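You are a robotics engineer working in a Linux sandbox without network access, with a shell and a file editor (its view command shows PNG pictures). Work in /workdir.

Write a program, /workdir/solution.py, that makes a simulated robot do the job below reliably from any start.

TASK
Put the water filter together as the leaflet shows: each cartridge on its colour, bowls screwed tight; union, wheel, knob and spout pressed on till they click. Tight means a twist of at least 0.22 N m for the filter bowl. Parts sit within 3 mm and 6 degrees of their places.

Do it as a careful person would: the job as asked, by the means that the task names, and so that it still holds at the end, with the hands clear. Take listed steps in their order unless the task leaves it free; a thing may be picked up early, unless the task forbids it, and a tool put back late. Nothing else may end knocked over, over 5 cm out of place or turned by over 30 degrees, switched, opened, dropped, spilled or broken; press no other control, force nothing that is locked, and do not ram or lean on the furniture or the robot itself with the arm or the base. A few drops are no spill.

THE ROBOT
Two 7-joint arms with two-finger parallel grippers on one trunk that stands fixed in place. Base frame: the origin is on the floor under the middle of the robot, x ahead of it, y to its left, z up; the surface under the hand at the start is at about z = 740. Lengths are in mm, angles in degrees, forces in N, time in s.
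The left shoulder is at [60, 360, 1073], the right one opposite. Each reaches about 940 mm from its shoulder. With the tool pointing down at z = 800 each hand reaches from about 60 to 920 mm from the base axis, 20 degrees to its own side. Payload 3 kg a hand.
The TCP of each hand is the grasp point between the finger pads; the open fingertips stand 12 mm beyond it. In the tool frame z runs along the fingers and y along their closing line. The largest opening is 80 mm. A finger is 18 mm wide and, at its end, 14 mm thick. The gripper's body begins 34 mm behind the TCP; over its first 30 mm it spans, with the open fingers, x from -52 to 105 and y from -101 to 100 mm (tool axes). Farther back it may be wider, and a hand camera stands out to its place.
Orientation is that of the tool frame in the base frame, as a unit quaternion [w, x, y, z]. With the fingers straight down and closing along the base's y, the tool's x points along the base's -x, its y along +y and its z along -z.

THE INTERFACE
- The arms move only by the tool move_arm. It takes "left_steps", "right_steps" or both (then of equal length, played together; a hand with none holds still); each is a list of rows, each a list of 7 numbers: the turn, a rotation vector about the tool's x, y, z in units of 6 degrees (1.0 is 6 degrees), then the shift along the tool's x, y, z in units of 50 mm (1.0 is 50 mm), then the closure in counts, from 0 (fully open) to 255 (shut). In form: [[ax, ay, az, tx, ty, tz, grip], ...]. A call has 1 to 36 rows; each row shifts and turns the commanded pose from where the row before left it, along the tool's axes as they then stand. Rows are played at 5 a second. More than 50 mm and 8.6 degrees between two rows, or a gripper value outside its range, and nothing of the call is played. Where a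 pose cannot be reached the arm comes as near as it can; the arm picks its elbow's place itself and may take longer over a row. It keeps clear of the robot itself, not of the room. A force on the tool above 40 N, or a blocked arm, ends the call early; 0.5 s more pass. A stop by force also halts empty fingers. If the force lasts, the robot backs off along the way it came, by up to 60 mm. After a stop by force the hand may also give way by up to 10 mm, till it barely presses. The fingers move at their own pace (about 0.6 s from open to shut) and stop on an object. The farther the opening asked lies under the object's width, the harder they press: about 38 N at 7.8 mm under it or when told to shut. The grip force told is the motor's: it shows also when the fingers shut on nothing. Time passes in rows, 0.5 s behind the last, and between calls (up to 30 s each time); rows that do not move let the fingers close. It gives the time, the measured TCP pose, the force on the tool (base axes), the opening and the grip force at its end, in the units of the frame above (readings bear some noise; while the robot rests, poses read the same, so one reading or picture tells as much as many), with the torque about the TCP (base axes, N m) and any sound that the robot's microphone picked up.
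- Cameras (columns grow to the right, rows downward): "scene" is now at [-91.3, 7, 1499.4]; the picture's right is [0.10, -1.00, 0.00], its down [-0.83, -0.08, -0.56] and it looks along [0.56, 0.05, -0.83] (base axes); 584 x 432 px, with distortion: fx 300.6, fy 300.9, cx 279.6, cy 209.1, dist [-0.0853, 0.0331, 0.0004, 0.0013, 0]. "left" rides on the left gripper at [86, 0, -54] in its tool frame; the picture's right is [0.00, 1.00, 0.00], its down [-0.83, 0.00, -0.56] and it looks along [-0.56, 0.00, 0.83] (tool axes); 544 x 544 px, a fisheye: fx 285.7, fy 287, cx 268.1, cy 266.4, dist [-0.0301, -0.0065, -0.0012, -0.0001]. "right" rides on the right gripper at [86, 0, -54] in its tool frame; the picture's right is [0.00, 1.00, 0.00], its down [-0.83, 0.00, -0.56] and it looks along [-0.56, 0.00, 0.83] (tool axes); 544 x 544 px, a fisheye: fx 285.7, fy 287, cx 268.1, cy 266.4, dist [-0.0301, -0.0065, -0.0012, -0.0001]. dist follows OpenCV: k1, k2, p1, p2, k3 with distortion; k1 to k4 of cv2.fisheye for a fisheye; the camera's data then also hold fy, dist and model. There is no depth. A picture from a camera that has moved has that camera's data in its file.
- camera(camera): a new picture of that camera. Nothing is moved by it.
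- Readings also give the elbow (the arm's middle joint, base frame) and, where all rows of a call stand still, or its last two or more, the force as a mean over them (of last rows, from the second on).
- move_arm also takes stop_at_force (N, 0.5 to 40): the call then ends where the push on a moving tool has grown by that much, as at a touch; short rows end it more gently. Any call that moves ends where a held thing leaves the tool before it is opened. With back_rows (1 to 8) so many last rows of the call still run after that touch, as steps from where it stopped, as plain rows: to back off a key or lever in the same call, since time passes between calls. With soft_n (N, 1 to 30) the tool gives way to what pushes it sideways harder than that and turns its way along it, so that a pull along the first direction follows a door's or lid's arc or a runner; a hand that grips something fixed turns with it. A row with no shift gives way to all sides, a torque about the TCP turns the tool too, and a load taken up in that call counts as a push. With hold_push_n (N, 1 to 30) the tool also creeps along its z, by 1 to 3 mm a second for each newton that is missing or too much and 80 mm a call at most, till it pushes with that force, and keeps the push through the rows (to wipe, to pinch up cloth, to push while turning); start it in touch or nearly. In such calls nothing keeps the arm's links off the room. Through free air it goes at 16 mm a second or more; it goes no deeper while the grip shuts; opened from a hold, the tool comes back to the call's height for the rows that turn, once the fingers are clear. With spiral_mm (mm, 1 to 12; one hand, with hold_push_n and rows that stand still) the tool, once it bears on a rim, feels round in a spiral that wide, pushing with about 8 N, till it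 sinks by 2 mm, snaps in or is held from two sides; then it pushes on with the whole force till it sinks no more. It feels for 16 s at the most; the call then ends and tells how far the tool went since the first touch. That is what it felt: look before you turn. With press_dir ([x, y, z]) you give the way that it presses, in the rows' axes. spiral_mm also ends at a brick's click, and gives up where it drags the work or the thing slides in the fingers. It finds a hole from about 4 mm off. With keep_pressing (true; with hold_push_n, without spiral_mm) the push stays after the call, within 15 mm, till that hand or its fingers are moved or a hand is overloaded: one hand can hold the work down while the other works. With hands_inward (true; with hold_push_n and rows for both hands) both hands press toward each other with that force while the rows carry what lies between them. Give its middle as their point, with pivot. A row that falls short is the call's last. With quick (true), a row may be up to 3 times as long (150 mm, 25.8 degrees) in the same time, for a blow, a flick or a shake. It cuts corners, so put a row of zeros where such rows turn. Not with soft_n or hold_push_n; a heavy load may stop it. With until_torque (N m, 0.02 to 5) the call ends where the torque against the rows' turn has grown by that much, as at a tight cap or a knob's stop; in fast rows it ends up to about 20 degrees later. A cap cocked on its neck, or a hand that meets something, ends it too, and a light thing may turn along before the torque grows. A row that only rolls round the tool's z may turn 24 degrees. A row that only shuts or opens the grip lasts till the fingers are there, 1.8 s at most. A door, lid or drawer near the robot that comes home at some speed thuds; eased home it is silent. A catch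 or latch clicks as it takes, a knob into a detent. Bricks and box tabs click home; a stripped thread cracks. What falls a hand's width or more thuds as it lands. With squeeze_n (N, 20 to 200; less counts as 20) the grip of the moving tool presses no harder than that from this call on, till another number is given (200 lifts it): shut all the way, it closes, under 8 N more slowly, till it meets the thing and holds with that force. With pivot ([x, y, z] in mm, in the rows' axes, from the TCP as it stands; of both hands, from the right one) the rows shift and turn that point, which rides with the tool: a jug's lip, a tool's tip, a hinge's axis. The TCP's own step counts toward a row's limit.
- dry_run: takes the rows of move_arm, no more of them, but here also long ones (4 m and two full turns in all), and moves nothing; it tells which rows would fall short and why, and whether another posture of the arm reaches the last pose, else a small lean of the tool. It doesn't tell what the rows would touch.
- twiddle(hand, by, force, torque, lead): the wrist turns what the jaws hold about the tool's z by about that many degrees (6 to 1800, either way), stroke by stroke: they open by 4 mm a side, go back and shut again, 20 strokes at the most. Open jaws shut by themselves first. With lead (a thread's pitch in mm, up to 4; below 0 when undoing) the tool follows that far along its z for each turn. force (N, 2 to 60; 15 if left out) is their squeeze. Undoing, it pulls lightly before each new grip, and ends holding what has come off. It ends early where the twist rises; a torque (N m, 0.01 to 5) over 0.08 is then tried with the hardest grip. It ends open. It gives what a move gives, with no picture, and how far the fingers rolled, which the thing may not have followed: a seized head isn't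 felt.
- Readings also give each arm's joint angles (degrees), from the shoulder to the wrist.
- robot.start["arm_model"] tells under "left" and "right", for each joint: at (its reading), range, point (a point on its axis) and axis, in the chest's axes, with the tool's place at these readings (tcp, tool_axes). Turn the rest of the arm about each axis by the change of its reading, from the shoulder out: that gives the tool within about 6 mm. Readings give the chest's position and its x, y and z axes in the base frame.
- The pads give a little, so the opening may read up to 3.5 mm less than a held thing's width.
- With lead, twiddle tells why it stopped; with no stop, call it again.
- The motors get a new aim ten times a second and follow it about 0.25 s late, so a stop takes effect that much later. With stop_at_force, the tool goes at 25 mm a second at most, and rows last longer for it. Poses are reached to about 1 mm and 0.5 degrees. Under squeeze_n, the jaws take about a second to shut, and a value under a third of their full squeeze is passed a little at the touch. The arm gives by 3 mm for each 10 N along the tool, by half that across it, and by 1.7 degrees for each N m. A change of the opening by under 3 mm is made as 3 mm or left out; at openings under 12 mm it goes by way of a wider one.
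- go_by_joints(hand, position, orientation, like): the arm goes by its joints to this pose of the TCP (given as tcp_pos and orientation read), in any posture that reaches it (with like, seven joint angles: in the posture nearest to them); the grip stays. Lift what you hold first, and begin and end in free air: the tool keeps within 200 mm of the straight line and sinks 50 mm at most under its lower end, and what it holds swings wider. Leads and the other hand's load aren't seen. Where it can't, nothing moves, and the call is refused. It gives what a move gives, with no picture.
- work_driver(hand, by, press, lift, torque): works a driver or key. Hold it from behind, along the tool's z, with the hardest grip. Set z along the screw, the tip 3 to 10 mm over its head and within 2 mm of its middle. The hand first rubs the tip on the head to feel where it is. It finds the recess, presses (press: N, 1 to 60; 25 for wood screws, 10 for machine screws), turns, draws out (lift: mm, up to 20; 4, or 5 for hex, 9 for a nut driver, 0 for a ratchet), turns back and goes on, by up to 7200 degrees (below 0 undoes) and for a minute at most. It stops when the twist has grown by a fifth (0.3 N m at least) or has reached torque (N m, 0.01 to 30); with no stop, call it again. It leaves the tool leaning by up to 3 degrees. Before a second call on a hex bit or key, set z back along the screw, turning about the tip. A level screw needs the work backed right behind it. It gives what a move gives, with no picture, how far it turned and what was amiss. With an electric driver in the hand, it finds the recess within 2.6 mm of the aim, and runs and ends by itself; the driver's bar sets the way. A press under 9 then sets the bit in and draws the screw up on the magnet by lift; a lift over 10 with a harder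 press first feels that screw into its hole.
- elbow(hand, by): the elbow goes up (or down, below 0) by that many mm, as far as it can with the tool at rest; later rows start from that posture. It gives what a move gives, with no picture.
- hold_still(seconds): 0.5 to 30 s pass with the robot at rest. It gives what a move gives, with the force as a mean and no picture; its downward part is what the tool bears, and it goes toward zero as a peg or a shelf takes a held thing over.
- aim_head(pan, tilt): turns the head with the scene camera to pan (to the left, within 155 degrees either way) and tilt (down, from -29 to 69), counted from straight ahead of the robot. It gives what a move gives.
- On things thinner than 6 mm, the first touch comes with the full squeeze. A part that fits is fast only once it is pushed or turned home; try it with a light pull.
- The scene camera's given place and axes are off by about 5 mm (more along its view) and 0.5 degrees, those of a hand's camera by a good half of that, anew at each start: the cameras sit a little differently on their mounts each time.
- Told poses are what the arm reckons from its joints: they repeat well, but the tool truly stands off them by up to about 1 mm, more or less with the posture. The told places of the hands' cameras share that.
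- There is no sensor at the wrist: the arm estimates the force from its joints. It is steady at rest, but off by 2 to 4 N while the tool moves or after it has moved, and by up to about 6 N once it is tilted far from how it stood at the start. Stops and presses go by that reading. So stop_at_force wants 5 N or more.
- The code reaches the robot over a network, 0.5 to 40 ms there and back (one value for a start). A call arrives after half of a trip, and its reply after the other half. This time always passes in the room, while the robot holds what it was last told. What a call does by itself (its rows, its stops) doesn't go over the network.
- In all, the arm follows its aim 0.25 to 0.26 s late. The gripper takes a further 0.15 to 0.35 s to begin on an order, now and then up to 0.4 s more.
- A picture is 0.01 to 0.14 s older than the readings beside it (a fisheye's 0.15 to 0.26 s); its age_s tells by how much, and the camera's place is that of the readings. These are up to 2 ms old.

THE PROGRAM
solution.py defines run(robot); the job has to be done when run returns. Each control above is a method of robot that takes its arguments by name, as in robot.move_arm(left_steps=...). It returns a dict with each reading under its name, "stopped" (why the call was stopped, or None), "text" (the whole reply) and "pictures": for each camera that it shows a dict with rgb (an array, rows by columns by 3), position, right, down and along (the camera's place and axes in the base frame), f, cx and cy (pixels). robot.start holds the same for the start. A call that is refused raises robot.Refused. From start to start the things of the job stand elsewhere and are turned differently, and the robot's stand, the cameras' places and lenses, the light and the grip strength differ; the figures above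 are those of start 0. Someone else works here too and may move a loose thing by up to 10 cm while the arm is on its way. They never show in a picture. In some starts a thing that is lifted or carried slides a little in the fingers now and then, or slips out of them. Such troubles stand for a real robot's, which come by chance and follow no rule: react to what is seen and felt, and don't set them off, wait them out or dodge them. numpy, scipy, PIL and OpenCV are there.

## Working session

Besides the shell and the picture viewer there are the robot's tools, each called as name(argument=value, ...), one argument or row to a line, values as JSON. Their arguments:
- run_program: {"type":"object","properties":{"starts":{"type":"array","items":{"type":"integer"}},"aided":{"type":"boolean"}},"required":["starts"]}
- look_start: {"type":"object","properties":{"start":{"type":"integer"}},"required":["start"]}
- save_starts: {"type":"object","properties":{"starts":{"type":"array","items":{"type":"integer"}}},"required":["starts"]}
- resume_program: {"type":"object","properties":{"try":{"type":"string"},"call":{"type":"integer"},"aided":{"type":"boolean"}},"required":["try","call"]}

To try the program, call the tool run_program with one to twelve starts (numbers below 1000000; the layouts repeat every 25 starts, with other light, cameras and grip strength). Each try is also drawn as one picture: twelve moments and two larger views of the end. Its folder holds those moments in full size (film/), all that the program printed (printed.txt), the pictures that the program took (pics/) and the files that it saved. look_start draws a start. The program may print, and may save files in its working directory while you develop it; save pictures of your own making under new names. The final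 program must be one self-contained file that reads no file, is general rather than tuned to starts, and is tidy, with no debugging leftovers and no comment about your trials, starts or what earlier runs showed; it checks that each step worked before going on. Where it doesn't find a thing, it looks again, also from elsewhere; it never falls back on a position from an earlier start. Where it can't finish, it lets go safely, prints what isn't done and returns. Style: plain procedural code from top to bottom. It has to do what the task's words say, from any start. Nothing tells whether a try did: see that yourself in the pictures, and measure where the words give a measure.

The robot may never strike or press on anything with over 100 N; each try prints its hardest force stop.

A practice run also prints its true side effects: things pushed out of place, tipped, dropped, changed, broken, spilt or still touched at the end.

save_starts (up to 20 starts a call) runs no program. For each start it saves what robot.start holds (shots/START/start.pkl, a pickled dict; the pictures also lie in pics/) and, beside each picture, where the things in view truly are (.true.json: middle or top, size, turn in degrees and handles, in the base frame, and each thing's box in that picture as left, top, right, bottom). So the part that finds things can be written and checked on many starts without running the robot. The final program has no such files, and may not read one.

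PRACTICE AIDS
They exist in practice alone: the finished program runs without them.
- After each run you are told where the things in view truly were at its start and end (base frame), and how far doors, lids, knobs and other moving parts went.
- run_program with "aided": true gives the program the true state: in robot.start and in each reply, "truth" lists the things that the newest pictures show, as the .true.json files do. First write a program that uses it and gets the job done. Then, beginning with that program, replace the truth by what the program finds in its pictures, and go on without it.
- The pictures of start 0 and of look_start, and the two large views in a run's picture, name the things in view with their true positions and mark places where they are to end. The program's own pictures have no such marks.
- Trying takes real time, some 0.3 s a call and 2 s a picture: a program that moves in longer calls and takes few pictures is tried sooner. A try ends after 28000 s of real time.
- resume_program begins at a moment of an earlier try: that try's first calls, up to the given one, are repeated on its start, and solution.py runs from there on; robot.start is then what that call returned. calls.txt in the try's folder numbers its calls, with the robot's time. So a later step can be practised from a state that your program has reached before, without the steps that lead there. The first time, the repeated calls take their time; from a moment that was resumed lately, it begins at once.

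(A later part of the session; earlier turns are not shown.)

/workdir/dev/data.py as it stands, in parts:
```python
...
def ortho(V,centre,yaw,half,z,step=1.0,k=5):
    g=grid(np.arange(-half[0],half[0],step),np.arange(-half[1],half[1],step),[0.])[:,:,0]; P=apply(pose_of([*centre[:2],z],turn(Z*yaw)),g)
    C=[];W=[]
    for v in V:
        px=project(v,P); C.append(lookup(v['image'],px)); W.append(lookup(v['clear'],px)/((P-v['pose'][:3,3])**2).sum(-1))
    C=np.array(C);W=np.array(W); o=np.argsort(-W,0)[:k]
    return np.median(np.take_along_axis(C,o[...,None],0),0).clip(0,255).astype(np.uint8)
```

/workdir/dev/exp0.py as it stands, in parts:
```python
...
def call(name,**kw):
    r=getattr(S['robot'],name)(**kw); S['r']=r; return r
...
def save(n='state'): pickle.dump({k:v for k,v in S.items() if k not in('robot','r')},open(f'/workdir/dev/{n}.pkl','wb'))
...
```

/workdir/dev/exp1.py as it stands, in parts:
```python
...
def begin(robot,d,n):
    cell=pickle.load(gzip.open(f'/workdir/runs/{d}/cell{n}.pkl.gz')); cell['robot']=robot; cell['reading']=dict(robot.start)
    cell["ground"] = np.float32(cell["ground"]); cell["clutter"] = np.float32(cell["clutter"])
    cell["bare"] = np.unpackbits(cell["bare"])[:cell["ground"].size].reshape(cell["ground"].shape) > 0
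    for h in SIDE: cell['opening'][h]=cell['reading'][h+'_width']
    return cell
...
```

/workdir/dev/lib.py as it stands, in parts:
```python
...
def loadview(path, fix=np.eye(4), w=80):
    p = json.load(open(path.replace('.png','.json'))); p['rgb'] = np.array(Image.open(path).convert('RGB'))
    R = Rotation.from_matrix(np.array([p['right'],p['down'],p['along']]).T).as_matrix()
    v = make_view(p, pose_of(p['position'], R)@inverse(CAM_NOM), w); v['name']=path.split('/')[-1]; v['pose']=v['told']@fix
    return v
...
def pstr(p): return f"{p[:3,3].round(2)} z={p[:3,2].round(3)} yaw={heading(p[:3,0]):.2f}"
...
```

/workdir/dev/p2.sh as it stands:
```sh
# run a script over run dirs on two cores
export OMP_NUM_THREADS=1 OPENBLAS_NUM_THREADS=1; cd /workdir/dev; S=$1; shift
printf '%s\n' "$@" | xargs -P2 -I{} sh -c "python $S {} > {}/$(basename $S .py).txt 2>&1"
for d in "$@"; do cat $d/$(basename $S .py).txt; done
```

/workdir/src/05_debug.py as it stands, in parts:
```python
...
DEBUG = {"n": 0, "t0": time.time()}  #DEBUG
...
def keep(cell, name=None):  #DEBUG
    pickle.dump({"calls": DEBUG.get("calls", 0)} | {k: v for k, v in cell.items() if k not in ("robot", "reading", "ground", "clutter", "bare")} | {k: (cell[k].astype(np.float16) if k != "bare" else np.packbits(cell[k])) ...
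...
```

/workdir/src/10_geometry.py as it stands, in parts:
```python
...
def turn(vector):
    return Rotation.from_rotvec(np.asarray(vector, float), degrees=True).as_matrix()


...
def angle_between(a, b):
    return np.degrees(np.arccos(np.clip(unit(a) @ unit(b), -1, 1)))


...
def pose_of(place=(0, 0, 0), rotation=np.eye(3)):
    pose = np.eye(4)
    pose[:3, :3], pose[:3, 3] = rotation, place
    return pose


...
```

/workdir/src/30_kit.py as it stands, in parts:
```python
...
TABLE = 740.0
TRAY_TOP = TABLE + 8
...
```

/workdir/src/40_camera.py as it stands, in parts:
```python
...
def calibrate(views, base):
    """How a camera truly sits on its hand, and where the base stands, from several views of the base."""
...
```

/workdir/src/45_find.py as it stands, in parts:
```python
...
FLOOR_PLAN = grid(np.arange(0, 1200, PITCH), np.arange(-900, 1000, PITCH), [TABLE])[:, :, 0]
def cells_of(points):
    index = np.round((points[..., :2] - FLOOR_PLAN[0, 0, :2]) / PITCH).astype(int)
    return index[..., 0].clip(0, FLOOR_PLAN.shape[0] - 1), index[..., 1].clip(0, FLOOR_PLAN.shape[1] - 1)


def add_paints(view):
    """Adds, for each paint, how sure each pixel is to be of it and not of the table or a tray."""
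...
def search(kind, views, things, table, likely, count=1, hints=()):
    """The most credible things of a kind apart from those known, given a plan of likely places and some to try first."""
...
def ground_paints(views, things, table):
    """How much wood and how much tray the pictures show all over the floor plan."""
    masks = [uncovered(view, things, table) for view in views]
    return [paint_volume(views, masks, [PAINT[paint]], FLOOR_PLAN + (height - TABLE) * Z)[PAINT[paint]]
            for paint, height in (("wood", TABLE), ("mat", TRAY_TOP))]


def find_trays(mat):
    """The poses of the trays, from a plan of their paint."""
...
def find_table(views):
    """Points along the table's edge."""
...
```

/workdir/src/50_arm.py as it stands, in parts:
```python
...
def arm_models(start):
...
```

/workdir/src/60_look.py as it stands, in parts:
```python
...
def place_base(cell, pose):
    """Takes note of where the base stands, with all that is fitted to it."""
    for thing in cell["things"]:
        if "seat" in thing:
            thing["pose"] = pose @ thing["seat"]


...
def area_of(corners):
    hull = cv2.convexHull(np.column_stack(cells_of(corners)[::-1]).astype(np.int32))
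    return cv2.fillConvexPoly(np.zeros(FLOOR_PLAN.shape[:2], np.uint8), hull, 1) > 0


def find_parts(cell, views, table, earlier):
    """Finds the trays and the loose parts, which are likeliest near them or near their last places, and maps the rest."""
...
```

run_program(
  starts=[27,29,30,31,32,33,34,35,36,37],
  aided=true,
)

```text
start 27: the program did not end by itself; ended at 149 s after 80 calls; force stops 0; side effects: none; picture: runs/033_start27/film.png
truly, at the start (base frame, mm): filter base middle [436.0, 142.0, 770.0], turned 171.0 degrees; bowl seal middle [369.0, 354.0, 758.0], turned -95.0 degrees; sediment cartridge middle [394.0, 454.0, 790.0], turned 52.0 degrees; centring disc middle [288.0, 330.0, 759.0], turned -95.0 degrees; bowl seal middle [453.0, 346.0, 758.0], turned -95.0 degrees; carbon cartridge middle [483.0, 503.0, 790.0], turned 170.0 degrees; centring disc middle [599.0, 538.0, 751.0], turned 61.0 degrees; bowl seal middle [538.0, 338.0, 758.0], turned -95.0 degrees; mineral cartridge middle [386.0, 542.0, 790.0], turned 171.0 degrees; centring disc middle [582.0, 406.0, 759.0], turned -143.0 degrees; inlet strainer middle [488.0, 401.0, 764.0], turned 23.0 degrees; filter bowl middle [429.0, -117.0, 776.0], turned -84.0 degrees; filter bowl middle [380.0, -180.0, 776.0], turned 98.0 degrees; filter bowl middle [492.0, -229.0, 777.0], turned 141.0 degrees; hose union middle [269.0, 542.0, 760.0], turned 57.0 degrees; month wheel middle [524.0, -60.0, 756.0], turned -154.0 degrees
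truly, at the end (base frame, mm): filter base middle [436.0, 142.0, 770.0], turned 171.0 degrees; bowl seal middle [369.0, 354.0, 758.0], turned -95.0 degrees; sediment cartridge middle [394.0, 454.0, 790.0], turned 52.0 degrees; centring disc middle [288.0, 330.0, 759.0], turned -95.0 degrees; bowl seal middle [453.0, 346.0, 758.0], turned -95.0 degrees; carbon cartridge middle [483.0, 503.0, 790.0], turned 170.0 degrees; centring disc middle [599.0, 538.0, 751.0], turned 61.0 degrees; bowl seal middle [538.0, 338.0, 758.0], turned -95.0 degrees; mineral cartridge middle [386.0, 542.0, 790.0], turned 171.0 degrees; centring disc middle [582.0, 406.0, 759.0], turned -143.0 degrees; inlet strainer middle [488.0, 401.0, 764.0], turned 23.0 degrees; filter bowl middle [429.0, -117.0, 776.0], turned -84.0 degrees; filter bowl middle [380.0, -180.0, 776.0], turned 98.0 degrees; filter bowl middle [492.0, -229.0, 777.0], turned 141.0 degrees; hose union middle [269.0, 542.0, 760.0], turned 57.0 degrees; month wheel middle [524.0, -60.0, 756.0], turned -154.0 degrees

start 29: the program ran to its end; ended at 154 s after 81 calls; force stops 0; side effects: none; picture: runs/033_start29/film.png
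truly, at the start (base frame, mm): filter base middle [495.0, 128.0, 770.0], turned -175.0 degrees; bowl seal middle [438.0, 350.0, 758.0], turned -92.0 degrees; sediment cartridge middle [524.0, 567.0, 782.0], turned 106.0 degrees; centring disc middle [521.0, 470.0, 759.0], turned -106.0 degrees; bowl seal middle [523.0, 348.0, 758.0], turned -92.0 degrees; carbon cartridge middle [644.0, 516.0, 790.0], turned -24.0 degrees; centring disc middle [321.0, 522.0, 751.0], turned 175.0 degrees; bowl seal middle [608.0, 345.0, 758.0], turned -92.0 degrees; mineral cartridge middle [311.0, 355.0, 782.0], turned -119.0 degrees; centring disc middle [610.0, 423.0, 760.0], turned -92.0 degrees; inlet strainer middle [338.0, 399.0, 764.0], turned -58.0 degrees; filter bowl middle [631.0, -333.0, 774.0], turned -13.0 degrees; filter bowl middle [329.0, -179.0, 776.0], turned -25.0 degrees; filter bowl middle [564.0, -169.0, 777.0], turned 155.0 degrees; hose union middle [439.0, 483.0, 764.0], turned 165.0 degrees; month wheel middle [423.0, -176.0, 756.0], turned 127.0 degrees
truly, at the end (base frame, mm): filter base middle [495.0, 128.0, 770.0], turned -175.0 degrees; bowl seal middle [438.0, 350.0, 758.0], turned -92.0 degrees; sediment cartridge middle [524.0, 567.0, 782.0], turned 106.0 degrees; centring disc middle [521.0, 470.0, 759.0], turned -106.0 degrees; bowl seal middle [523.0, 348.0, 758.0], turned -92.0 degrees; carbon cartridge middle [644.0, 516.0, 790.0], turned -24.0 degrees; centring disc middle [321.0, 522.0, 751.0], turned 175.0 degrees; bowl seal middle [608.0, 345.0, 758.0], turned -92.0 degrees; mineral cartridge middle [311.0, 355.0, 782.0], turned -119.0 degrees; centring disc middle [610.0, 423.0, 760.0], turned -92.0 degrees; inlet strainer middle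 [338.0, 399.0, 764.0], turned -58.0 degrees; filter bowl middle [631.0, -333.0, 774.0], turned -13.0 degrees; filter bowl middle [329.0, -179.0, 776.0], turned -25.0 degrees; filter bowl middle [564.0, -169.0, 777.0], turned 155.0 degrees; hose union middle [439.0, 483.0, 764.0], turned 165.0 degrees; month wheel middle [423.0, -176.0, 756.0], turned 127.0 degrees
True

start 30: the program did not end by itself; ended at 169 s after 82 calls; force stops 0; side effects: none; picture: runs/033_start30/film.png
truly, at the start (base frame, mm): filter base middle [698.0, 4.0, 770.0], turned -144.0 degrees; bowl seal middle [604.0, 270.0, 758.0], turned -97.0 degrees; sediment cartridge middle [542.0, 443.0, 790.0], turned -66.0 degrees; centring disc middle [826.0, 358.0, 759.0], turned -90.0 degrees; bowl seal middle [689.0, 260.0, 758.0], turned -97.0 degrees; carbon cartridge middle [797.0, 505.0, 758.0], turned -9.0 degrees; centring disc middle [717.0, 393.0, 759.0], turned 64.0 degrees; bowl seal middle [773.0, 250.0, 758.0], turned -97.0 degrees; mineral cartridge middle [529.0, 375.0, 790.0], turned 18.0 degrees; centring disc middle [706.0, 463.0, 751.0], turned -177.0 degrees; inlet strainer middle [588.0, 192.0, 747.0], turned -6.0 degrees; filter bowl middle [806.0, -220.0, 776.0], turned -82.0 degrees; filter bowl middle [570.0, -249.0, 777.0], turned -168.0 degrees; filter bowl middle [635.0, -421.0, 775.0], turned -50.0 degrees; hose union middle [529.0, 239.0, 764.0], turned -83.0 degrees; month wheel middle [677.0, -359.0, 756.0], turned 172.0 degrees
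truly, at the end (base frame, mm): filter base middle [698.0, 4.0, 770.0], turned -144.0 degrees; bowl seal middle [604.0, 270.0, 758.0], turned -97.0 degrees; sediment cartridge middle [542.0, 443.0, 790.0], turned -66.0 degrees; centring disc middle [826.0, 358.0, 759.0], turned -90.0 degrees; bowl seal middle [689.0, 260.0, 758.0], turned -97.0 degrees; carbon cartridge middle [797.0, 505.0, 758.0], turned -9.0 degrees; centring disc middle [717.0, 393.0, 759.0], turned 64.0 degrees; bowl seal middle [773.0, 250.0, 758.0], turned -97.0 degrees; mineral cartridge middle [529.0, 375.0, 790.0], turned 18.0 degrees; centring disc middle [706.0, 463.0, 751.0], turned -177.0 degrees; inlet strainer middle [588.0, 192.0, 747.0], turned -6.0 degrees; filter bowl middle [806.0, -220.0, 776.0], turned -82.0 degrees; filter bowl middle [570.0, -249.0, 777.0], turned -168.0 degrees; filter bowl middle [635.0, -421.0, 775.0], turned -50.0 degrees; hose union middle [529.0, 239.0, 764.0], turned -83.0 degrees; month wheel middle [677.0, -359.0, 756.0], turned 172.0 degrees

start 31: the program ran to its end; ended at 195 s after 84 calls; force stops 0; side effects: none; picture: runs/033_start31/film.png
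truly, at the start (base frame, mm): filter base middle [542.0, -27.0, 770.0], turned -85.0 degrees; bowl seal middle [423.0, 223.0, 758.0], turned -92.0 degrees; sediment cartridge middle [513.0, 372.0, 790.0], turned -92.0 degrees; centring disc middle [660.0, 318.0, 751.0], turned -64.0 degrees; bowl seal middle [508.0, 220.0, 758.0], turned -92.0 degrees; carbon cartridge middle [590.0, 347.0, 790.0], turned -162.0 degrees; centring disc middle [450.0, 297.0, 759.0], turned 165.0 degrees; bowl seal middle [593.0, 217.0, 758.0], turned -92.0 degrees; mineral cartridge middle [347.0, 194.0, 790.0], turned 107.0 degrees; centring disc middle [452.0, 382.0, 759.0], turned 21.0 degrees; inlet strainer middle [306.0, 346.0, 747.0], turned -88.0 degrees; filter bowl middle [529.0, -296.0, 777.0], turned 79.0 degrees; filter bowl middle [600.0, -450.0, 776.0], turned -174.0 degrees; filter bowl middle [355.0, -428.0, 777.0], turned 84.0 degrees; hose union middle [322.0, 438.0, 757.0], turned -46.0 degrees; month wheel middle [393.0, -227.0, 756.0], turned 42.0 degrees
truly, at the end (base frame, mm): filter base middle [542.0, -27.0, 770.0], turned -85.0 degrees; bowl seal middle [423.0, 223.0, 758.0], turned -92.0 degrees; sediment cartridge middle [513.0, 372.0, 790.0], turned -92.0 degrees; centring disc middle [660.0, 318.0, 751.0], turned -64.0 degrees; bowl seal middle [508.0, 220.0, 758.0], turned -92.0 degrees; carbon cartridge middle [590.0, 347.0, 790.0], turned -162.0 degrees; centring disc middle [450.0, 297.0, 759.0], turned 165.0 degrees; bowl seal middle [593.0, 217.0, 758.0], turned -92.0 degrees; mineral cartridge middle [347.0, 194.0, 790.0], turned 107.0 degrees; centring disc middle [452.0, 382.0, 759.0], turned 21.0 degrees; inlet strainer middle [306.0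, 346.0, 747.0], turned -88.0 degrees; filter bowl middle [529.0, -296.0, 777.0], turned 79.0 degrees; filter bowl middle [600.0, -450.0, 776.0], turned -174.0 degrees; filter bowl middle [355.0, -428.0, 777.0], turned 84.0 degrees; hose union middle [322.0, 438.0, 757.0], turned -46.0 degrees; month wheel middle [393.0, -227.0, 756.0], turned 42.0 degrees
True

start 32: the program ran to its end; ended at 155 s after 84 calls; force stops 0; side effects: none; picture: runs/033_start32/film.png
truly, at the start (base frame, mm): filter base middle [487.0, -88.0, 770.0], turned -90.0 degrees; bowl seal middle [464.0, 158.0, 758.0], turned -91.0 degrees; sediment cartridge middle [584.0, 330.0, 790.0], turned -98.0 degrees; centring disc middle [434.0, 346.0, 759.0], turned -166.0 degrees; bowl seal middle [549.0, 156.0, 758.0], turned -91.0 degrees; carbon cartridge middle [708.0, 340.0, 782.0], turned 71.0 degrees; centring disc middle [551.0, 234.0, 760.0], turned -91.0 degrees; bowl seal middle [634.0, 154.0, 758.0], turned -91.0 degrees; mineral cartridge middle [389.0, 124.0, 790.0], turned -140.0 degrees; centring disc middle [636.0, 232.0, 760.0], turned -91.0 degrees; inlet strainer middle [367.0, 271.0, 764.0], turned 104.0 degrees; filter bowl middle [481.0, -322.0, 777.0], turned -25.0 degrees; filter bowl middle [392.0, -376.0, 777.0], turned 163.0 degrees; filter bowl middle [455.0, -513.0, 776.0], turned -157.0 degrees; hose union middle [402.0, 222.0, 764.0], turned 172.0 degrees; month wheel middle [680.0, -494.0, 756.0], turned -107.0 degrees
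truly, at the end (base frame, mm): filter base middle [487.0, -88.0, 770.0], turned -90.0 degrees; bowl seal middle [464.0, 158.0, 758.0], turned -91.0 degrees; sediment cartridge middle [584.0, 330.0, 790.0], turned -98.0 degrees; centring disc middle [434.0, 346.0, 759.0], turned -166.0 degrees; bowl seal middle [549.0, 156.0, 758.0], turned -91.0 degrees; carbon cartridge middle [708.0, 340.0, 782.0], turned 71.0 degrees; centring disc middle [551.0, 234.0, 760.0], turned -91.0 degrees; bowl seal middle [634.0, 154.0, 758.0], turned -91.0 degrees; mineral cartridge middle [389.0, 124.0, 790.0], turned -140.0 degrees; centring disc middle [636.0, 232.0, 760.0], turned -91.0 degrees; inlet strainer middle [367.0, 271.0, 764.0], turned 104.0 degrees; filter bowl middle [481.0, -322.0, 777.0], turned -25.0 degrees; filter bowl middle [392.0, -376.0, 777.0], turned 163.0 degrees; filter bowl middle [455.0, -513.0, 776.0], turned -157.0 degrees; hose union middle [402.0, 222.0, 764.0], turned 172.0 degrees; month wheel middle [680.0, -494.0, 756.0], turned -107.0 degrees
True

start 33: the program ran to its end; ended at 169 s after 81 calls; force stops 0; side effects: none; picture: runs/033_start33/film.png
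truly, at the start (base frame, mm): filter base middle [406.0, 85.0, 770.0], turned 49.0 degrees; bowl seal middle [380.0, 313.0, 758.0], turned -90.0 degrees; sediment cartridge middle [488.0, 572.0, 758.0], turned -179.0 degrees; centring disc middle [389.0, 470.0, 759.0], turned 45.0 degrees; bowl seal middle [465.0, 313.0, 758.0], turned -90.0 degrees; carbon cartridge middle [567.0, 471.0, 790.0], turned -161.0 degrees; centring disc middle [292.0, 337.0, 759.0], turned -150.0 degrees; bowl seal middle [550.0, 313.0, 758.0], turned -90.0 degrees; mineral cartridge middle [281.0, 491.0, 790.0], turned 145.0 degrees; centring disc middle [550.0, 391.0, 760.0], turned -90.0 degrees; inlet strainer middle [613.0, 364.0, 747.0], turned 85.0 degrees; filter bowl middle [454.0, -253.0, 777.0], turned -102.0 degrees; filter bowl middle [572.0, -159.0, 776.0], turned 132.0 degrees; filter bowl middle [460.0, -147.0, 776.0], turned -177.0 degrees; hose union middle [315.0, 421.0, 764.0], turned -52.0 degrees; month wheel middle [278.0, -243.0, 756.0], turned 174.0 degrees
truly, at the end (base frame, mm): filter base middle [406.0, 85.0, 770.0], turned 49.0 degrees; bowl seal middle [380.0, 313.0, 758.0], turned -90.0 degrees; sediment cartridge middle [488.0, 572.0, 758.0], turned -179.0 degrees; centring disc middle [389.0, 470.0, 759.0], turned 45.0 degrees; bowl seal middle [465.0, 313.0, 758.0], turned -90.0 degrees; carbon cartridge middle [567.0, 471.0, 790.0], turned -161.0 degrees; centring disc middle [292.0, 337.0, 759.0], turned -150.0 degrees; bowl seal middle [550.0, 313.0, 758.0], turned -90.0 degrees; mineral cartridge middle [281.0, 491.0, 790.0], turned 145.0 degrees; centring disc middle [550.0, 391.0, 760.0], turned -90.0 degrees; inlet strainer middle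 [613.0, 364.0, 747.0], turned 85.0 degrees; filter bowl middle [454.0, -253.0, 777.0], turned -102.0 degrees; filter bowl middle [572.0, -159.0, 776.0], turned 132.0 degrees; filter bowl middle [460.0, -147.0, 776.0], turned -177.0 degrees; hose union middle [315.0, 421.0, 764.0], turned -52.0 degrees; month wheel middle [278.0, -243.0, 756.0], turned 174.0 degrees
True

start 34: the program ran to its end; ended at 185 s after 83 calls; force stops 0; side effects: none; picture: runs/033_start34/film.png
truly, at the start (base frame, mm): filter base middle [575.0, 153.0, 770.0], turned 29.0 degrees; bowl seal middle [530.0, 363.0, 758.0], turned -90.0 degrees; sediment cartridge middle [628.0, 533.0, 790.0], turned -4.0 degrees; centring disc middle [530.0, 441.0, 760.0], turned -90.0 degrees; bowl seal middle [615.0, 363.0, 758.0], turned -90.0 degrees; carbon cartridge middle [740.0, 492.0, 790.0], turned 36.0 degrees; centring disc middle [639.0, 434.0, 759.0], turned 163.0 degrees; bowl seal middle [700.0, 363.0, 758.0], turned -90.0 degrees; mineral cartridge middle [565.0, 515.0, 790.0], turned -62.0 degrees; centring disc middle [470.0, 570.0, 751.0], turned -93.0 degrees; inlet strainer middle [556.0, 295.0, 747.0], turned 7.0 degrees; filter bowl middle [742.0, -155.0, 776.0], turned -115.0 degrees; filter bowl middle [642.0, -201.0, 777.0], turned 91.0 degrees; filter bowl middle [619.0, -315.0, 777.0], turned -125.0 degrees; hose union middle [421.0, 452.0, 764.0], turned 136.0 degrees; month wheel middle [755.0, -320.0, 753.0], turned -155.0 degrees
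truly, at the end (base frame, mm): filter base middle [575.0, 153.0, 770.0], turned 29.0 degrees; bowl seal middle [530.0, 363.0, 758.0], turned -90.0 degrees; sediment cartridge middle [628.0, 533.0, 790.0], turned -4.0 degrees; centring disc middle [530.0, 441.0, 760.0], turned -90.0 degrees; bowl seal middle [615.0, 363.0, 758.0], turned -90.0 degrees; carbon cartridge middle [740.0, 492.0, 790.0], turned 36.0 degrees; centring disc middle [639.0, 434.0, 759.0], turned 163.0 degrees; bowl seal middle [700.0, 363.0, 758.0], turned -90.0 degrees; mineral cartridge middle [565.0, 515.0, 790.0], turned -62.0 degrees; centring disc middle [470.0, 570.0, 751.0], turned -93.0 degrees; inlet strainer middle [556.0, 295.0, 747.0], turned 7.0 degrees; filter bowl middle [742.0, -155.0, 776.0], turned -115.0 degrees; filter bowl middle [642.0, -201.0, 777.0], turned 91.0 degrees; filter bowl middle [619.0, -315.0, 777.0], turned -125.0 degrees; hose union middle [421.0, 452.0, 764.0], turned 136.0 degrees; month wheel middle [755.0, -320.0, 753.0], turned -155.0 degrees
True

start 35: the program did not end by itself; ended at 191 s after 82 calls; force stops 0; side effects: none; picture: runs/033_start35/film.png
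truly, at the start (base frame, mm): filter base middle [469.0, 26.0, 770.0], turned 110.0 degrees; bowl seal middle [494.0, 263.0, 758.0], turned -85.0 degrees; sediment cartridge middle [406.0, 244.0, 790.0], turned 38.0 degrees; centring disc middle [427.0, 357.0, 759.0], turned 92.0 degrees; bowl seal middle [579.0, 271.0, 758.0], turned -85.0 degrees; carbon cartridge middle [684.0, 415.0, 790.0], turned -65.0 degrees; centring disc middle [572.0, 348.0, 760.0], turned -85.0 degrees; bowl seal middle [664.0, 278.0, 758.0], turned -85.0 degrees; mineral cartridge middle [507.0, 452.0, 790.0], turned 26.0 degrees; centring disc middle [657.0, 356.0, 760.0], turned -85.0 degrees; inlet strainer middle [435.0, 407.0, 764.0], turned 130.0 degrees; filter bowl middle [481.0, -276.0, 777.0], turned -129.0 degrees; filter bowl middle [633.0, -325.0, 776.0], turned 83.0 degrees; filter bowl middle [684.0, -271.0, 776.0], turned -130.0 degrees; hose union middle [345.0, 378.0, 757.0], turned 25.0 degrees; month wheel middle [360.0, -192.0, 748.0], turned -129.0 degrees
truly, at the end (base frame, mm): filter base middle [469.0, 26.0, 770.0], turned 110.0 degrees; bowl seal middle [494.0, 263.0, 758.0], turned -85.0 degrees; sediment cartridge middle [406.0, 244.0, 790.0], turned 38.0 degrees; centring disc middle [427.0, 357.0, 759.0], turned 92.0 degrees; bowl seal middle [579.0, 271.0, 758.0], turned -85.0 degrees; carbon cartridge middle [684.0, 415.0, 790.0], turned -65.0 degrees; centring disc middle [572.0, 348.0, 760.0], turned -85.0 degrees; bowl seal middle [664.0, 278.0, 758.0], turned -85.0 degrees; mineral cartridge middle [507.0, 452.0, 790.0], turned 26.0 degrees; centring disc middle [657.0, 356.0, 760.0], turned -85.0 degrees; inlet strainer middle [435.0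, 407.0, 764.0], turned 130.0 degrees; filter bowl middle [481.0, -276.0, 777.0], turned -129.0 degrees; filter bowl middle [633.0, -325.0, 776.0], turned 83.0 degrees; filter bowl middle [684.0, -271.0, 776.0], turned -130.0 degrees; hose union middle [345.0, 378.0, 757.0], turned 25.0 degrees; month wheel middle [360.0, -192.0, 748.0], turned -129.0 degrees

start 36: the program ran to its end; ended at 213 s after 83 calls; force stops 0; side effects: none; picture: runs/033_start36/film.png
truly, at the start (base frame, mm): filter base middle [635.0, 29.0, 770.0], turned -176.0 degrees; bowl seal middle [594.0, 324.0, 758.0], turned -83.0 degrees; sediment cartridge middle [515.0, 487.0, 790.0], turned 27.0 degrees; centring disc middle [584.0, 402.0, 760.0], turned -83.0 degrees; bowl seal middle [678.0, 335.0, 758.0], turned -83.0 degrees; carbon cartridge middle [754.0, 519.0, 790.0], turned 110.0 degrees; centring disc middle [690.0, 417.0, 759.0], turned 100.0 degrees; bowl seal middle [762.0, 346.0, 758.0], turned -83.0 degrees; mineral cartridge middle [484.0, 398.0, 790.0], turned -34.0 degrees; centring disc middle [813.0, 441.0, 751.0], turned 1.0 degrees; inlet strainer middle [520.0, 283.0, 764.0], turned 71.0 degrees; filter bowl middle [724.0, -237.0, 777.0], turned 174.0 degrees; filter bowl middle [638.0, -368.0, 776.0], turned -130.0 degrees; filter bowl middle [575.0, -223.0, 776.0], turned -172.0 degrees; hose union middle [644.0, 497.0, 764.0], turned 140.0 degrees; month wheel middle [620.0, -153.0, 756.0], turned -133.0 degrees
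truly, at the end (base frame, mm): filter base middle [635.0, 29.0, 770.0], turned -176.0 degrees; bowl seal middle [594.0, 324.0, 758.0], turned -83.0 degrees; sediment cartridge middle [515.0, 487.0, 790.0], turned 27.0 degrees; centring disc middle [584.0, 402.0, 760.0], turned -83.0 degrees; bowl seal middle [678.0, 335.0, 758.0], turned -83.0 degrees; carbon cartridge middle [754.0, 519.0, 790.0], turned 110.0 degrees; centring disc middle [690.0, 417.0, 759.0], turned 100.0 degrees; bowl seal middle [762.0, 346.0, 758.0], turned -83.0 degrees; mineral cartridge middle [484.0, 398.0, 790.0], turned -34.0 degrees; centring disc middle [813.0, 441.0, 751.0], turned 1.0 degrees; inlet strainer middle [520.0, 283.0, 764.0], turned 71.0 degrees; filter bowl middle [724.0, -237.0, 777.0], turned 174.0 degrees; filter bowl middle [638.0, -368.0, 776.0], turned -130.0 degrees; filter bowl middle [575.0, -223.0, 776.0], turned -172.0 degrees; hose union middle [644.0, 497.0, 764.0], turned 140.0 degrees; month wheel middle [620.0, -153.0, 756.0], turned -133.0 degrees
True

start 37: the program did not end by itself; ended at 151 s after 80 calls; force stops 0; side effects: none; picture: runs/033_start37/film.png
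truly, at the start (base frame, mm): filter base middle [327.0, -40.0, 770.0], turned -78.0 degrees; bowl seal middle [380.0, 213.0, 758.0], turned -90.0 degrees; sediment cartridge middle [305.0, 466.0, 758.0], turned 8.0 degrees; centring disc middle [402.0, 312.0, 759.0], turned 5.0 degrees; bowl seal middle [465.0, 213.0, 758.0], turned -90.0 degrees; carbon cartridge middle [663.0, 387.0, 758.0], turned 95.0 degrees; centring disc middle [281.0, 152.0, 752.0], turned -20.0 degrees; bowl seal middle [550.0, 213.0, 758.0], turned -90.0 degrees; mineral cartridge middle [522.0, 390.0, 790.0], turned 15.0 degrees; centring disc middle [575.0, 280.0, 759.0], turned -172.0 degrees; inlet strainer middle [343.0, 156.0, 756.0], turned -69.0 degrees; filter bowl middle [548.0, -473.0, 775.0], turned -135.0 degrees; filter bowl middle [420.0, -474.0, 775.0], turned -164.0 degrees; filter bowl middle [432.0, -381.0, 776.0], turned -171.0 degrees; hose union middle [276.0, 243.0, 764.0], turned 48.0 degrees; month wheel middle [358.0, -335.0, 756.0], turned -80.0 degrees
truly, at the end (base frame, mm): filter base middle [327.0, -40.0, 770.0], turned -78.0 degrees; bowl seal middle [380.0, 213.0, 758.0], turned -90.0 degrees; sediment cartridge middle [305.0, 466.0, 758.0], turned 8.0 degrees; centring disc middle [402.0, 312.0, 759.0], turned 5.0 degrees; bowl seal middle [465.0, 213.0, 758.0], turned -90.0 degrees; carbon cartridge middle [663.0, 387.0, 758.0], turned 95.0 degrees; centring disc middle [281.0, 152.0, 752.0], turned -20.0 degrees; bowl seal middle [550.0, 213.0, 758.0], turned -90.0 degrees; mineral cartridge middle [522.0, 390.0, 790.0], turned 15.0 degrees; centring disc middle [575.0, 280.0, 759.0], turned -172.0 degrees; inlet strainer middle [343.0,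 156.0, 756.0], turned -69.0 degrees; filter bowl middle [548.0, -473.0, 775.0], turned -135.0 degrees; filter bowl middle [420.0, -474.0, 775.0], turned -164.0 degrees; filter bowl middle [432.0, -381.0, 776.0], turned -171.0 degrees; hose union middle [276.0, 243.0, 764.0], turned 48.0 degrees; month wheel middle [358.0, -335.0, 756.0], turned -80.0 degrees
```

```bash
cd /workdir; for s in 27 30 35 37; do echo "== $s"; tail -5 runs/033_start$s/printed.txt | cut -c1-200; tail -3 runs/033_start$s/log.txt | cut -c1-200; done
```

```text
== 27
leaflet ['r0.65 [710, 70, 873] t60 c0.55']
bowl ['r0.58 d1.3 t90/90 c0.58', 'r0.55 d0.8 t90/90 c0.55', 'r0.54 d0.6 t90/90 c0.54', 'r0.21 d60.3 t90/90 c0.21']
orange ['r0.53 d1.5 t1/0 c0.53']
== 30
base ['r0.45 d3.1 t0/0 y-1 c0.45', 'r0.09 d133.3 t0/0 y175 c0.09']
leaflet ['r0.57 [988, 24, 873] t60 c0.33', 'r0.16 [977, -183, 873] t60 c0.09']
== 35
base ['r0.35 d3.2 t0/0 y-1 c0.35', 'r0.18 d363.3 t0/0 y154 c0.18']
leaflet ['r0.61 [839, 73, 881] t60 c0.43']
== 37
base ['r0.44 d4.9 t0/0 y0 c0.44']
leaflet ['r0.52 [710, -50, 871] t60 c0.45', 'r0.10 [770, 134, 873] t60 c0.08']
```

```bash
cd /workdir; for s in 27 30 35 37; do echo "== $s"; ls runs/033_start$s | tr '\n' ' '; tail -2 runs/033_start$s/calls.txt; wc -c runs/033_start$s/printed.txt;  done; dmesg 2>/dev/null | tail -5; free -m; cat /sys/fs/cgroup/memory.max 2>/dev/null; ulimit -a | grep -i mem; for s in 29 31 32 33 34 36; do echo == $s; cat runs/033_start$s/log.txt | sed "s/'//g" | cut -c1-130; done
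```

```text
== 27
calls.txt film film.png log.txt pics printed.txt solution.py 79 148.5 s move_arm
80 148.5 s camera
0 runs/033_start27/printed.txt
== 30
calls.txt film film.png log.txt pics printed.txt solution.py 81 169.0 s move_arm
82 169.0 s camera
0 runs/033_start30/printed.txt
== 35
calls.txt film film.png log.txt pics printed.txt solution.py 81 190.1 s move_arm
82 190.5 s camera
0 runs/033_start35/printed.txt
== 37
calls.txt film film.png log.txt pics printed.txt solution.py 79 150.4 s move_arm
80 150.6 s camera
0 runs/033_start37/printed.txt
               total        used        free      shared  buff/cache   available
Mem:            3987         282        3799          13          58        3704
Swap:              0           0           0
max locked memory           (kbytes, -l) 8192
max memory size             (kbytes, -m) unlimited
virtual memory              (kbytes, -v) unlimited
== 29
base [r0.47 d2.9 t0/0 y1 c0.47, r0.16 d282.4 t0/0 y95 c0.16]
leaflet [r0.65 [795, 76, 874] t60 c0.52]
bowl [r0.53 d0.9 t90/90 c0.53, r0.53 d1.4 t99/99 c0.53, r0.52 d1.1 t90/90 c0.52]
orange [r0.65 d1.8 t0/0 c0.65]
union [r0.69 d1.0 t1/0 y-0 c0.69]
cream [r0.52 d1.6 t0/0 c0.52]
black [r0.68 d1.6 t0/0 c0.68]
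seal [r0.50 d1.8 t1/0 c0.50, r0.50 d1.8 t1/0 c0.50, r0.48 d1.4 t2/0 c0.48]
wheel [r0.48 d0.5 t2/0 c0.48]
knob [r0.57 [385, -294, 759] t2 c0.57]
disc [r0.53 d1.6 t0/0 c0.53, r0.46 d1.8 t1/0 c0.46, r0.42 d1.7 t1/0 c0.42]
spout [r0.32 [394, -244, 814] t1 c0.32, r0.16 [740, 305, 755] t90 c0.16]
strainer [r0.50 d1.8 t3/0 c0.50, r0.29 d385.8 t88/0 c0.14]
surveyed call 81 153.3 823
== 31
base [r0.38 d2.1 t0/0 y1 c0.38, r0.18 d217.5 t0/0 y-177 c0.18]
leaflet [r0.58 [780, -27, 872] t60 c0.48]
bowl [r0.57 d0.6 t90/90 c0.57, r0.53 d1.3 t90/90 c0.53, r0.51 d1.1 t90/90 c0.51, r0.30 d96.0 t90/90 c0.30]
orange [r0.58 d1.7 t1/0 c0.58]
union [r0.62 d0.8 t44/47 y1 c0.62]
cream [r0.49 d1.2 t0/0 c0.49]
black [r0.62 d0.7 t0/0 c0.62]
seal [r0.53 d0.8 t1/0 c0.53, r0.52 d0.5 t0/0 c0.52, r0.51 d1.1 t1/0 c0.51, r0.06 d52.6 t0/0 c0.06]
wheel [r0.65 d1.7 t2/0 c0.65]
knob [r0.59 [421, -332, 759] t2 c0.59]
disc [r0.47 d0.6 t1/0 c0.47, r0.39 d0.6 t2/0 c0.39, r0.37 d2.1 t2/3 c0.37]
spout [r0.44 [391, -384, 814] t2 c0.44, r0.13 [301, 320, 805] t1 c0.13]
strainer [r0.60 d2.0 t89/90 c0.60]
surveyed call 84 194.5 802
== 32
base [r0.46 d3.4 t0/0 y0 c0.46]
leaflet [r0.60 [816, -28, 872] t60 c0.47]
bowl [r0.56 d0.9 t90/90 c0.56, r0.56 d1.5 t90/90 c0.56, r0.49 d0.8 t90/90 c0.49, r0.14 d71.5 t90/90 c0.14]
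orange [r0.54 d2.4 t1/0 c0.54]
union [r0.67 d1.4 t1/0 y0 c0.67]
cream [r0.44 d1.8 t1/0 c0.44]
black [r0.62 d1.8 t0/0 c0.62]
seal [r0.52 d1.4 t1/0 c0.52, r0.51 d1.1 t1/0 c0.51, r0.48 d1.3 t2/0 c0.48, r0.06 d52.2 t1/0 c0.06]
wheel [r0.61 d1.0 t2/0 c0.61]
knob [r0.62 [529, -393, 759] t2 c0.62]
disc [r0.42 d1.7 t2/0 c0.42, r0.38 d1.2 t1/0 c0.38, r0.38 d1.4 t1/0 c0.38]
spout [r0.46 [437, -451, 813] t2 c0.46, r0.08 [424, 174, 812] t1 c0.08]
strainer [r0.40 d2.4 t3/0 c0.40, r0.19 d541.3 t4/0 c0.19]
surveyed call 84 154.9 680
== 33
base [r0.49 d3.9 t0/0 y-0 c0.49]
leaflet [r0.67 [729, 87, 872] t60 c0.56, r0.12 [776, -142, 873] t60 c0.09]
bowl [r0.53 d1.3 t90/90 c0.53, r0.53 d0.4 t90/90 c0.53, r0.51 d1.2 t90/90 c0.51, r0.11 d61.6 t92/90 c0.11]
orange [r0.57 d0.5 t0/0 c0.57]
union [r0.70 d1.2 t0/0 y0 c0.70]
cream [r0.60 d1.4 t91/90 c0.60]
black [r0.62 d1.0 t0/0 c0.62, r0.07 d290.6 t93/0 c0.07]
seal [r0.52 d0.9 t1/0 c0.52, r0.52 d1.0 t1/0 c0.52, r0.48 d0.7 t1/0 c0.48]
wheel [r0.57 d1.4 t5/0 c0.57]
knob [r0.56 [520, -379, 751] t3 c0.56]
disc [r0.40 d1.1 t1/0 c0.40, r0.40 d0.9 t1/0 c0.40, r0.34 d0.7 t1/0 c0.34]
spout [r0.38 [345, -294, 814] t1 c0.38, r0.24 [359, 690, 756] t90 c0.16]
strainer [r0.56 d1.0 t95/90 c0.56, r0.45 d483.2 t91/90 c0.18]
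surveyed call 81 168.3 770
== 34
base [r0.38 d4.3 t0/0 y-1 c0.38, r0.18 d302.2 t0/0 y-120 c0.18]
leaflet [r0.51 [872, 168, 873] t60 c0.35, r0.13 [822, -38, 873] t60 c0.10]
bowl [r0.58 d1.0 t90/90 c0.58, r0.54 d1.0 t90/90 c0.54, r0.52 d1.1 t105/105 c0.52]
orange [r0.63 d1.4 t1/0 c0.63]
union [r0.64 d2.0 t22/23 y0 c0.64]
cream [r0.52 d0.9 t0/0 c0.52]
black [r0.64 d1.5 t0/0 c0.64]
seal [r0.52 d1.3 t1/0 c0.52, r0.48 d1.3 t1/0 c0.48, r0.47 d1.5 t1/0 c0.47, r0.08 d52.1 t0/0 c0.08]
wheel [r0.59 d1.8 t13/18 c0.59]
knob [r0.59 [501, -99, 759] t2 c0.59]
disc [r0.45 d1.7 t1/0 c0.45, r0.40 d1.7 t2/3 c0.40, r0.38 d1.1 t1/0 c0.38]
spout [r0.41 [496, -245, 813] t1 c0.41, r0.15 [534, 257, 749] t92 c0.13]
strainer [r0.61 d1.8 t92/90 c0.61]
surveyed call 83 184.6 793
== 36
base [r0.40 d4.2 t0/0 y-0 c0.40, r0.20 d298.0 t0/0 y91 c0.20]
leaflet [r0.49 [921, 41, 875] t60 c0.34, r0.19 [1026, -111, 873] t60 c0.11]
bowl [r0.55 d1.3 t90/90 c0.40, r0.53 d0.8 t90/90 c0.31, r0.28 d96.7 t91/90 c0.28, r0.50 d1.4 t102/103 c0.25]
orange [r0.64 d1.4 t1/0 c0.64]
union [r0.65 d1.1 t1/0 y-0 c0.65]
cream [r0.54 d1.1 t0/0 c0.54]
black [r0.68 d2.2 t0/0 c0.68]
seal [r0.52 d1.5 t1/0 c0.52, r0.52 d0.9 t1/0 c0.52, r0.50 d1.1 t1/0 c0.50, r0.10 d46.7 t1/0 c0.10]
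wheel [r0.56 d1.1 t0/0 c0.56]
knob [r0.65 [756, -363, 760] t2 c0.33, r0.43 [597, 792, 762] t59 c0.21]
disc [r0.52 d1.8 t1/0 c0.52, r0.45 d2.0 t2/4 c0.45, r0.42 d1.5 t2/0 c0.42]
spout [r0.25 [541, 689, 756] t89 c0.18, r0.16 [627, 681, 805] t0 c0.13]
strainer [r0.52 d1.7 t3/0 c0.52, r0.41 d473.7 t86/0 c0.21]
surveyed call 83 212.6 784
```

```bash
cd /workdir/dev
cat > rd.py <<'E'
from lib import *
import gzip
def cellof(d,n): return pickle.load(gzip.open(f'/workdir/runs/{d}/cell{n}.pkl.gz'))
def pics(d,a=1,b=9999): return [f for f in sorted(glob.glob(f'/workdir/runs/{d}/pics/*.png'),key=num) if a<=num(f)<=b and 'scene' not in f]
def num(f): return int(f.split('/')[-1].split('_')[0])
def near(d,p,a=1,b=9999,dist=200):
    out=[]
    for f in pics(d,a,b):
        j=json.load(open(f.replace('.png','.json'))); r=np.array(p)-j['position']
        if np.linalg.norm(r)<dist and angle_between(r,j['along'])<35: out.append(f)
    return out
def anycell(d): return pickle.load(gzip.open(sorted(glob.glob(f'/workdir/runs/{d}/cell[1-9S]*.pkl.gz'))[0]))
def views(d,fs,w=80,m=None):
    m=m or anycell(d)['mounts']; V=[]
    for f in fs:
        h='left' if 'left' in f else 'right'; v=loadview(f,m[h],w); v['hand']=h; add_paints(v); V.append(v)
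    return V
def truth_of(d):
    t=json.load(open(glob.glob(f'/workdir/shots/{int(d.split("start")[1])%25}/pics/*scene*.true.json')[0])); return t['things']
def unpack(cell):
    cell["ground"] = np.float32(cell["ground"]); cell["clutter"] = np.float32(cell["clutter"])
    cell["bare"] = np.unpackbits(cell["bare"])[:cell["ground"].size].reshape(cell["ground"].shape) > 0; return cell
def first_survey(d):
    """views of the first survey, calibrated (cached)"""
    fs=pics(d)[:38]; f=f'/workdir/runs/{d}/mounts.pkl'
    if glob.glob(f'/workdir/runs/{d}/cell[1-9S]*.pkl.gz'): m=anycell(d)['mounts']
    elif os.path.exists(f): m=pickle.load(open(f,'rb'))
    else:
        t=truth_of(d)[0]; B=pose_of([*t['centre'][:2],TABLE],turn(Z*t['yaw'])); m={}
        for h,a in (('left',8),('right',23)): m[h]=calibrate([loadview(x) for x in fs[a:a+6]],B)[0]
        pickle.dump(m,open(f,'wb'))
    return views(d,fs[:8]+fs[14:23]+fs[29:],m=m)
E
cat > t_survey.py <<'E'
# offline first survey from a run's pictures
from rd import *
import lib, resource
d=sys.argv[1].split('/')[-1]
def note(*a): print(*[str(x).replace("'","") for x in a],flush=True)
lib.note=note
def mem(): return f"[{time.time()-t0:.0f}s {resource.getrusage(0).ru_maxrss//1000}MB]"
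t0=time.time(); V=first_survey(d); H=V[:8]; print('==',d,mem())
st=pickle.load(open(f'/workdir/shots/{int(d.split("start")[1])%25}/start.pkl','rb'))
cell={'reading':{'truth':truth_of(d)},'arms':arm_models(st),'fitted':[],'refuted':[],'missed':[],'base':{'seat':np.eye(4)}}; DEBUG['cell']=cell
table=find_table(H); middle=area_of(table)&(np.abs(FLOOR_PLAN[...,1])<400)
base=search('base',H,cell['fitted'],table,middle)[0]; cell['base'].update(base); cell['things']=[cell['base']]; place_base(cell,base['pose'])
cell['things']+=search('leaflet',H,cell['things'],table,middle&(FLOOR_PLAN[...,0]>base['pose'][0,3]))
print(mem()); find_parts(cell,V,find_table(V),[]); print(mem())
os.chdir('/workdir/runs/'+d); keep(cell,'Offline')
E
sh p2.sh t_survey.py ../runs/033_start27 ../runs/033_start30 | cut -c1-130
cat > t_x.py <<'E'
from rd import *
d='033_start36'; V=first_survey(d); cell=cellof(d,'S1'); table=find_table(V)
wood,mat=ground_paints(V,cell['things'][:2],table)
from data import ortho
im=ortho(V,(600,50),0,(600,950),TRAY_TOP,2)
o=np.vstack([im,np.uint8(np.dstack([wood,mat,0*mat])*255)]); cv2.polylines(o,[np.column_stack(cells_of(table)[::-1]).astype(np.int32)],True,(0,0,255))
Image.fromarray(cv2.resize(o,None,fx=.75,fy=.75,interpolation=cv2.INTER_AREA)).save('/workdir/pics/a.png'); print([pstr(t) for t in find_trays(mat)])
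E
python t_x.py
```

```text
== 033_start27 [8s 480MB]
base [r0.50 d1.3 t0/0 y0 c0.50]
leaflet [r0.80 [711, 72, 874] t60 c0.68]
[17s 579MB]
bowl [r0.58 d0.6 t90/90 c0.58, r0.56 d0.8 t90/90 c0.56, r0.53 d0.6 t90/90 c0.53, r0.20 d62.1 t87/90 c0.20]
orange [r0.53 d2.0 t1/0 c0.53]
union [r0.69 d1.5 t16/18 y0 c0.69]
cream [r0.49 d1.3 t0/0 c0.49]
black [r0.54 d1.7 t1/0 c0.54]
seal [r0.51 d1.2 t2/0 c0.51, r0.47 d1.6 t2/0 c0.47, r0.45 d1.1 t2/0 c0.45, r0.07 d50.5 t0/0 c0.07]
wheel [r0.59 d1.8 t3/0 c0.59]
knob [r0.55 [504, -153, 760] t7 c0.55]
disc [r0.46 d2.0 t1/0 c0.46, r0.46 d1.3 t1/0 c0.46, r0.44 d1.4 t2/0 c0.44]
spout [r0.39 [346, -254, 814] t1 c0.39, r0.18 [624, -147, 805] t1 c0.18]
strainer [r0.41 d2.1 t2/0 c0.41, r0.32 d566.4 t101/0 c0.15]
[137s 769MB]
== 033_start30 [8s 479MB]
base [r0.49 d1.0 t0/0 y-1 c0.49, r0.10 d122.2 t0/0 y-175 c0.10]
leaflet [r0.70 [989, 26, 873] t60 c0.41]
[16s 566MB]
bowl [r0.50 d0.7 t90/90 c0.50, r0.50 d1.1 t90/90 c0.50, r0.48 d1.3 t101/101 c0.48, r0.28 d88.3 t89/101 c0.28]
orange [r0.60 d1.3 t0/0 c0.60]
union [r0.64 d1.1 t0/0 y0 c0.64]
cream [r0.45 d0.8 t0/0 c0.45]
black [r0.63 d0.9 t90/90 c0.63, r0.04 d113.2 t91/90 c0.04]
seal [r0.51 d1.0 t1/0 c0.51, r0.49 d0.7 t1/0 c0.49, r0.49 d0.7 t0/0 c0.49, r0.06 d48.9 t0/0 c0.06]
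wheel [r0.49 d1.4 t3/0 c0.49]
knob [r0.63 [825, -278, 761] t3 c0.63]
disc [r0.45 d1.0 t1/0 c0.45, r0.41 d1.2 t1/0 c0.41, r0.38 d0.3 t1/0 c0.38]
spout [r0.40 [582, -339, 814] t1 c0.40, r0.15 [953, 257, 745] t90 c0.14]
strainer [r0.52 d1.6 t92/90 c0.52]
[127s 754MB]
['[639.44 401.69 748.  ] z=[0. 0. 1.] yaw=7.28']
```

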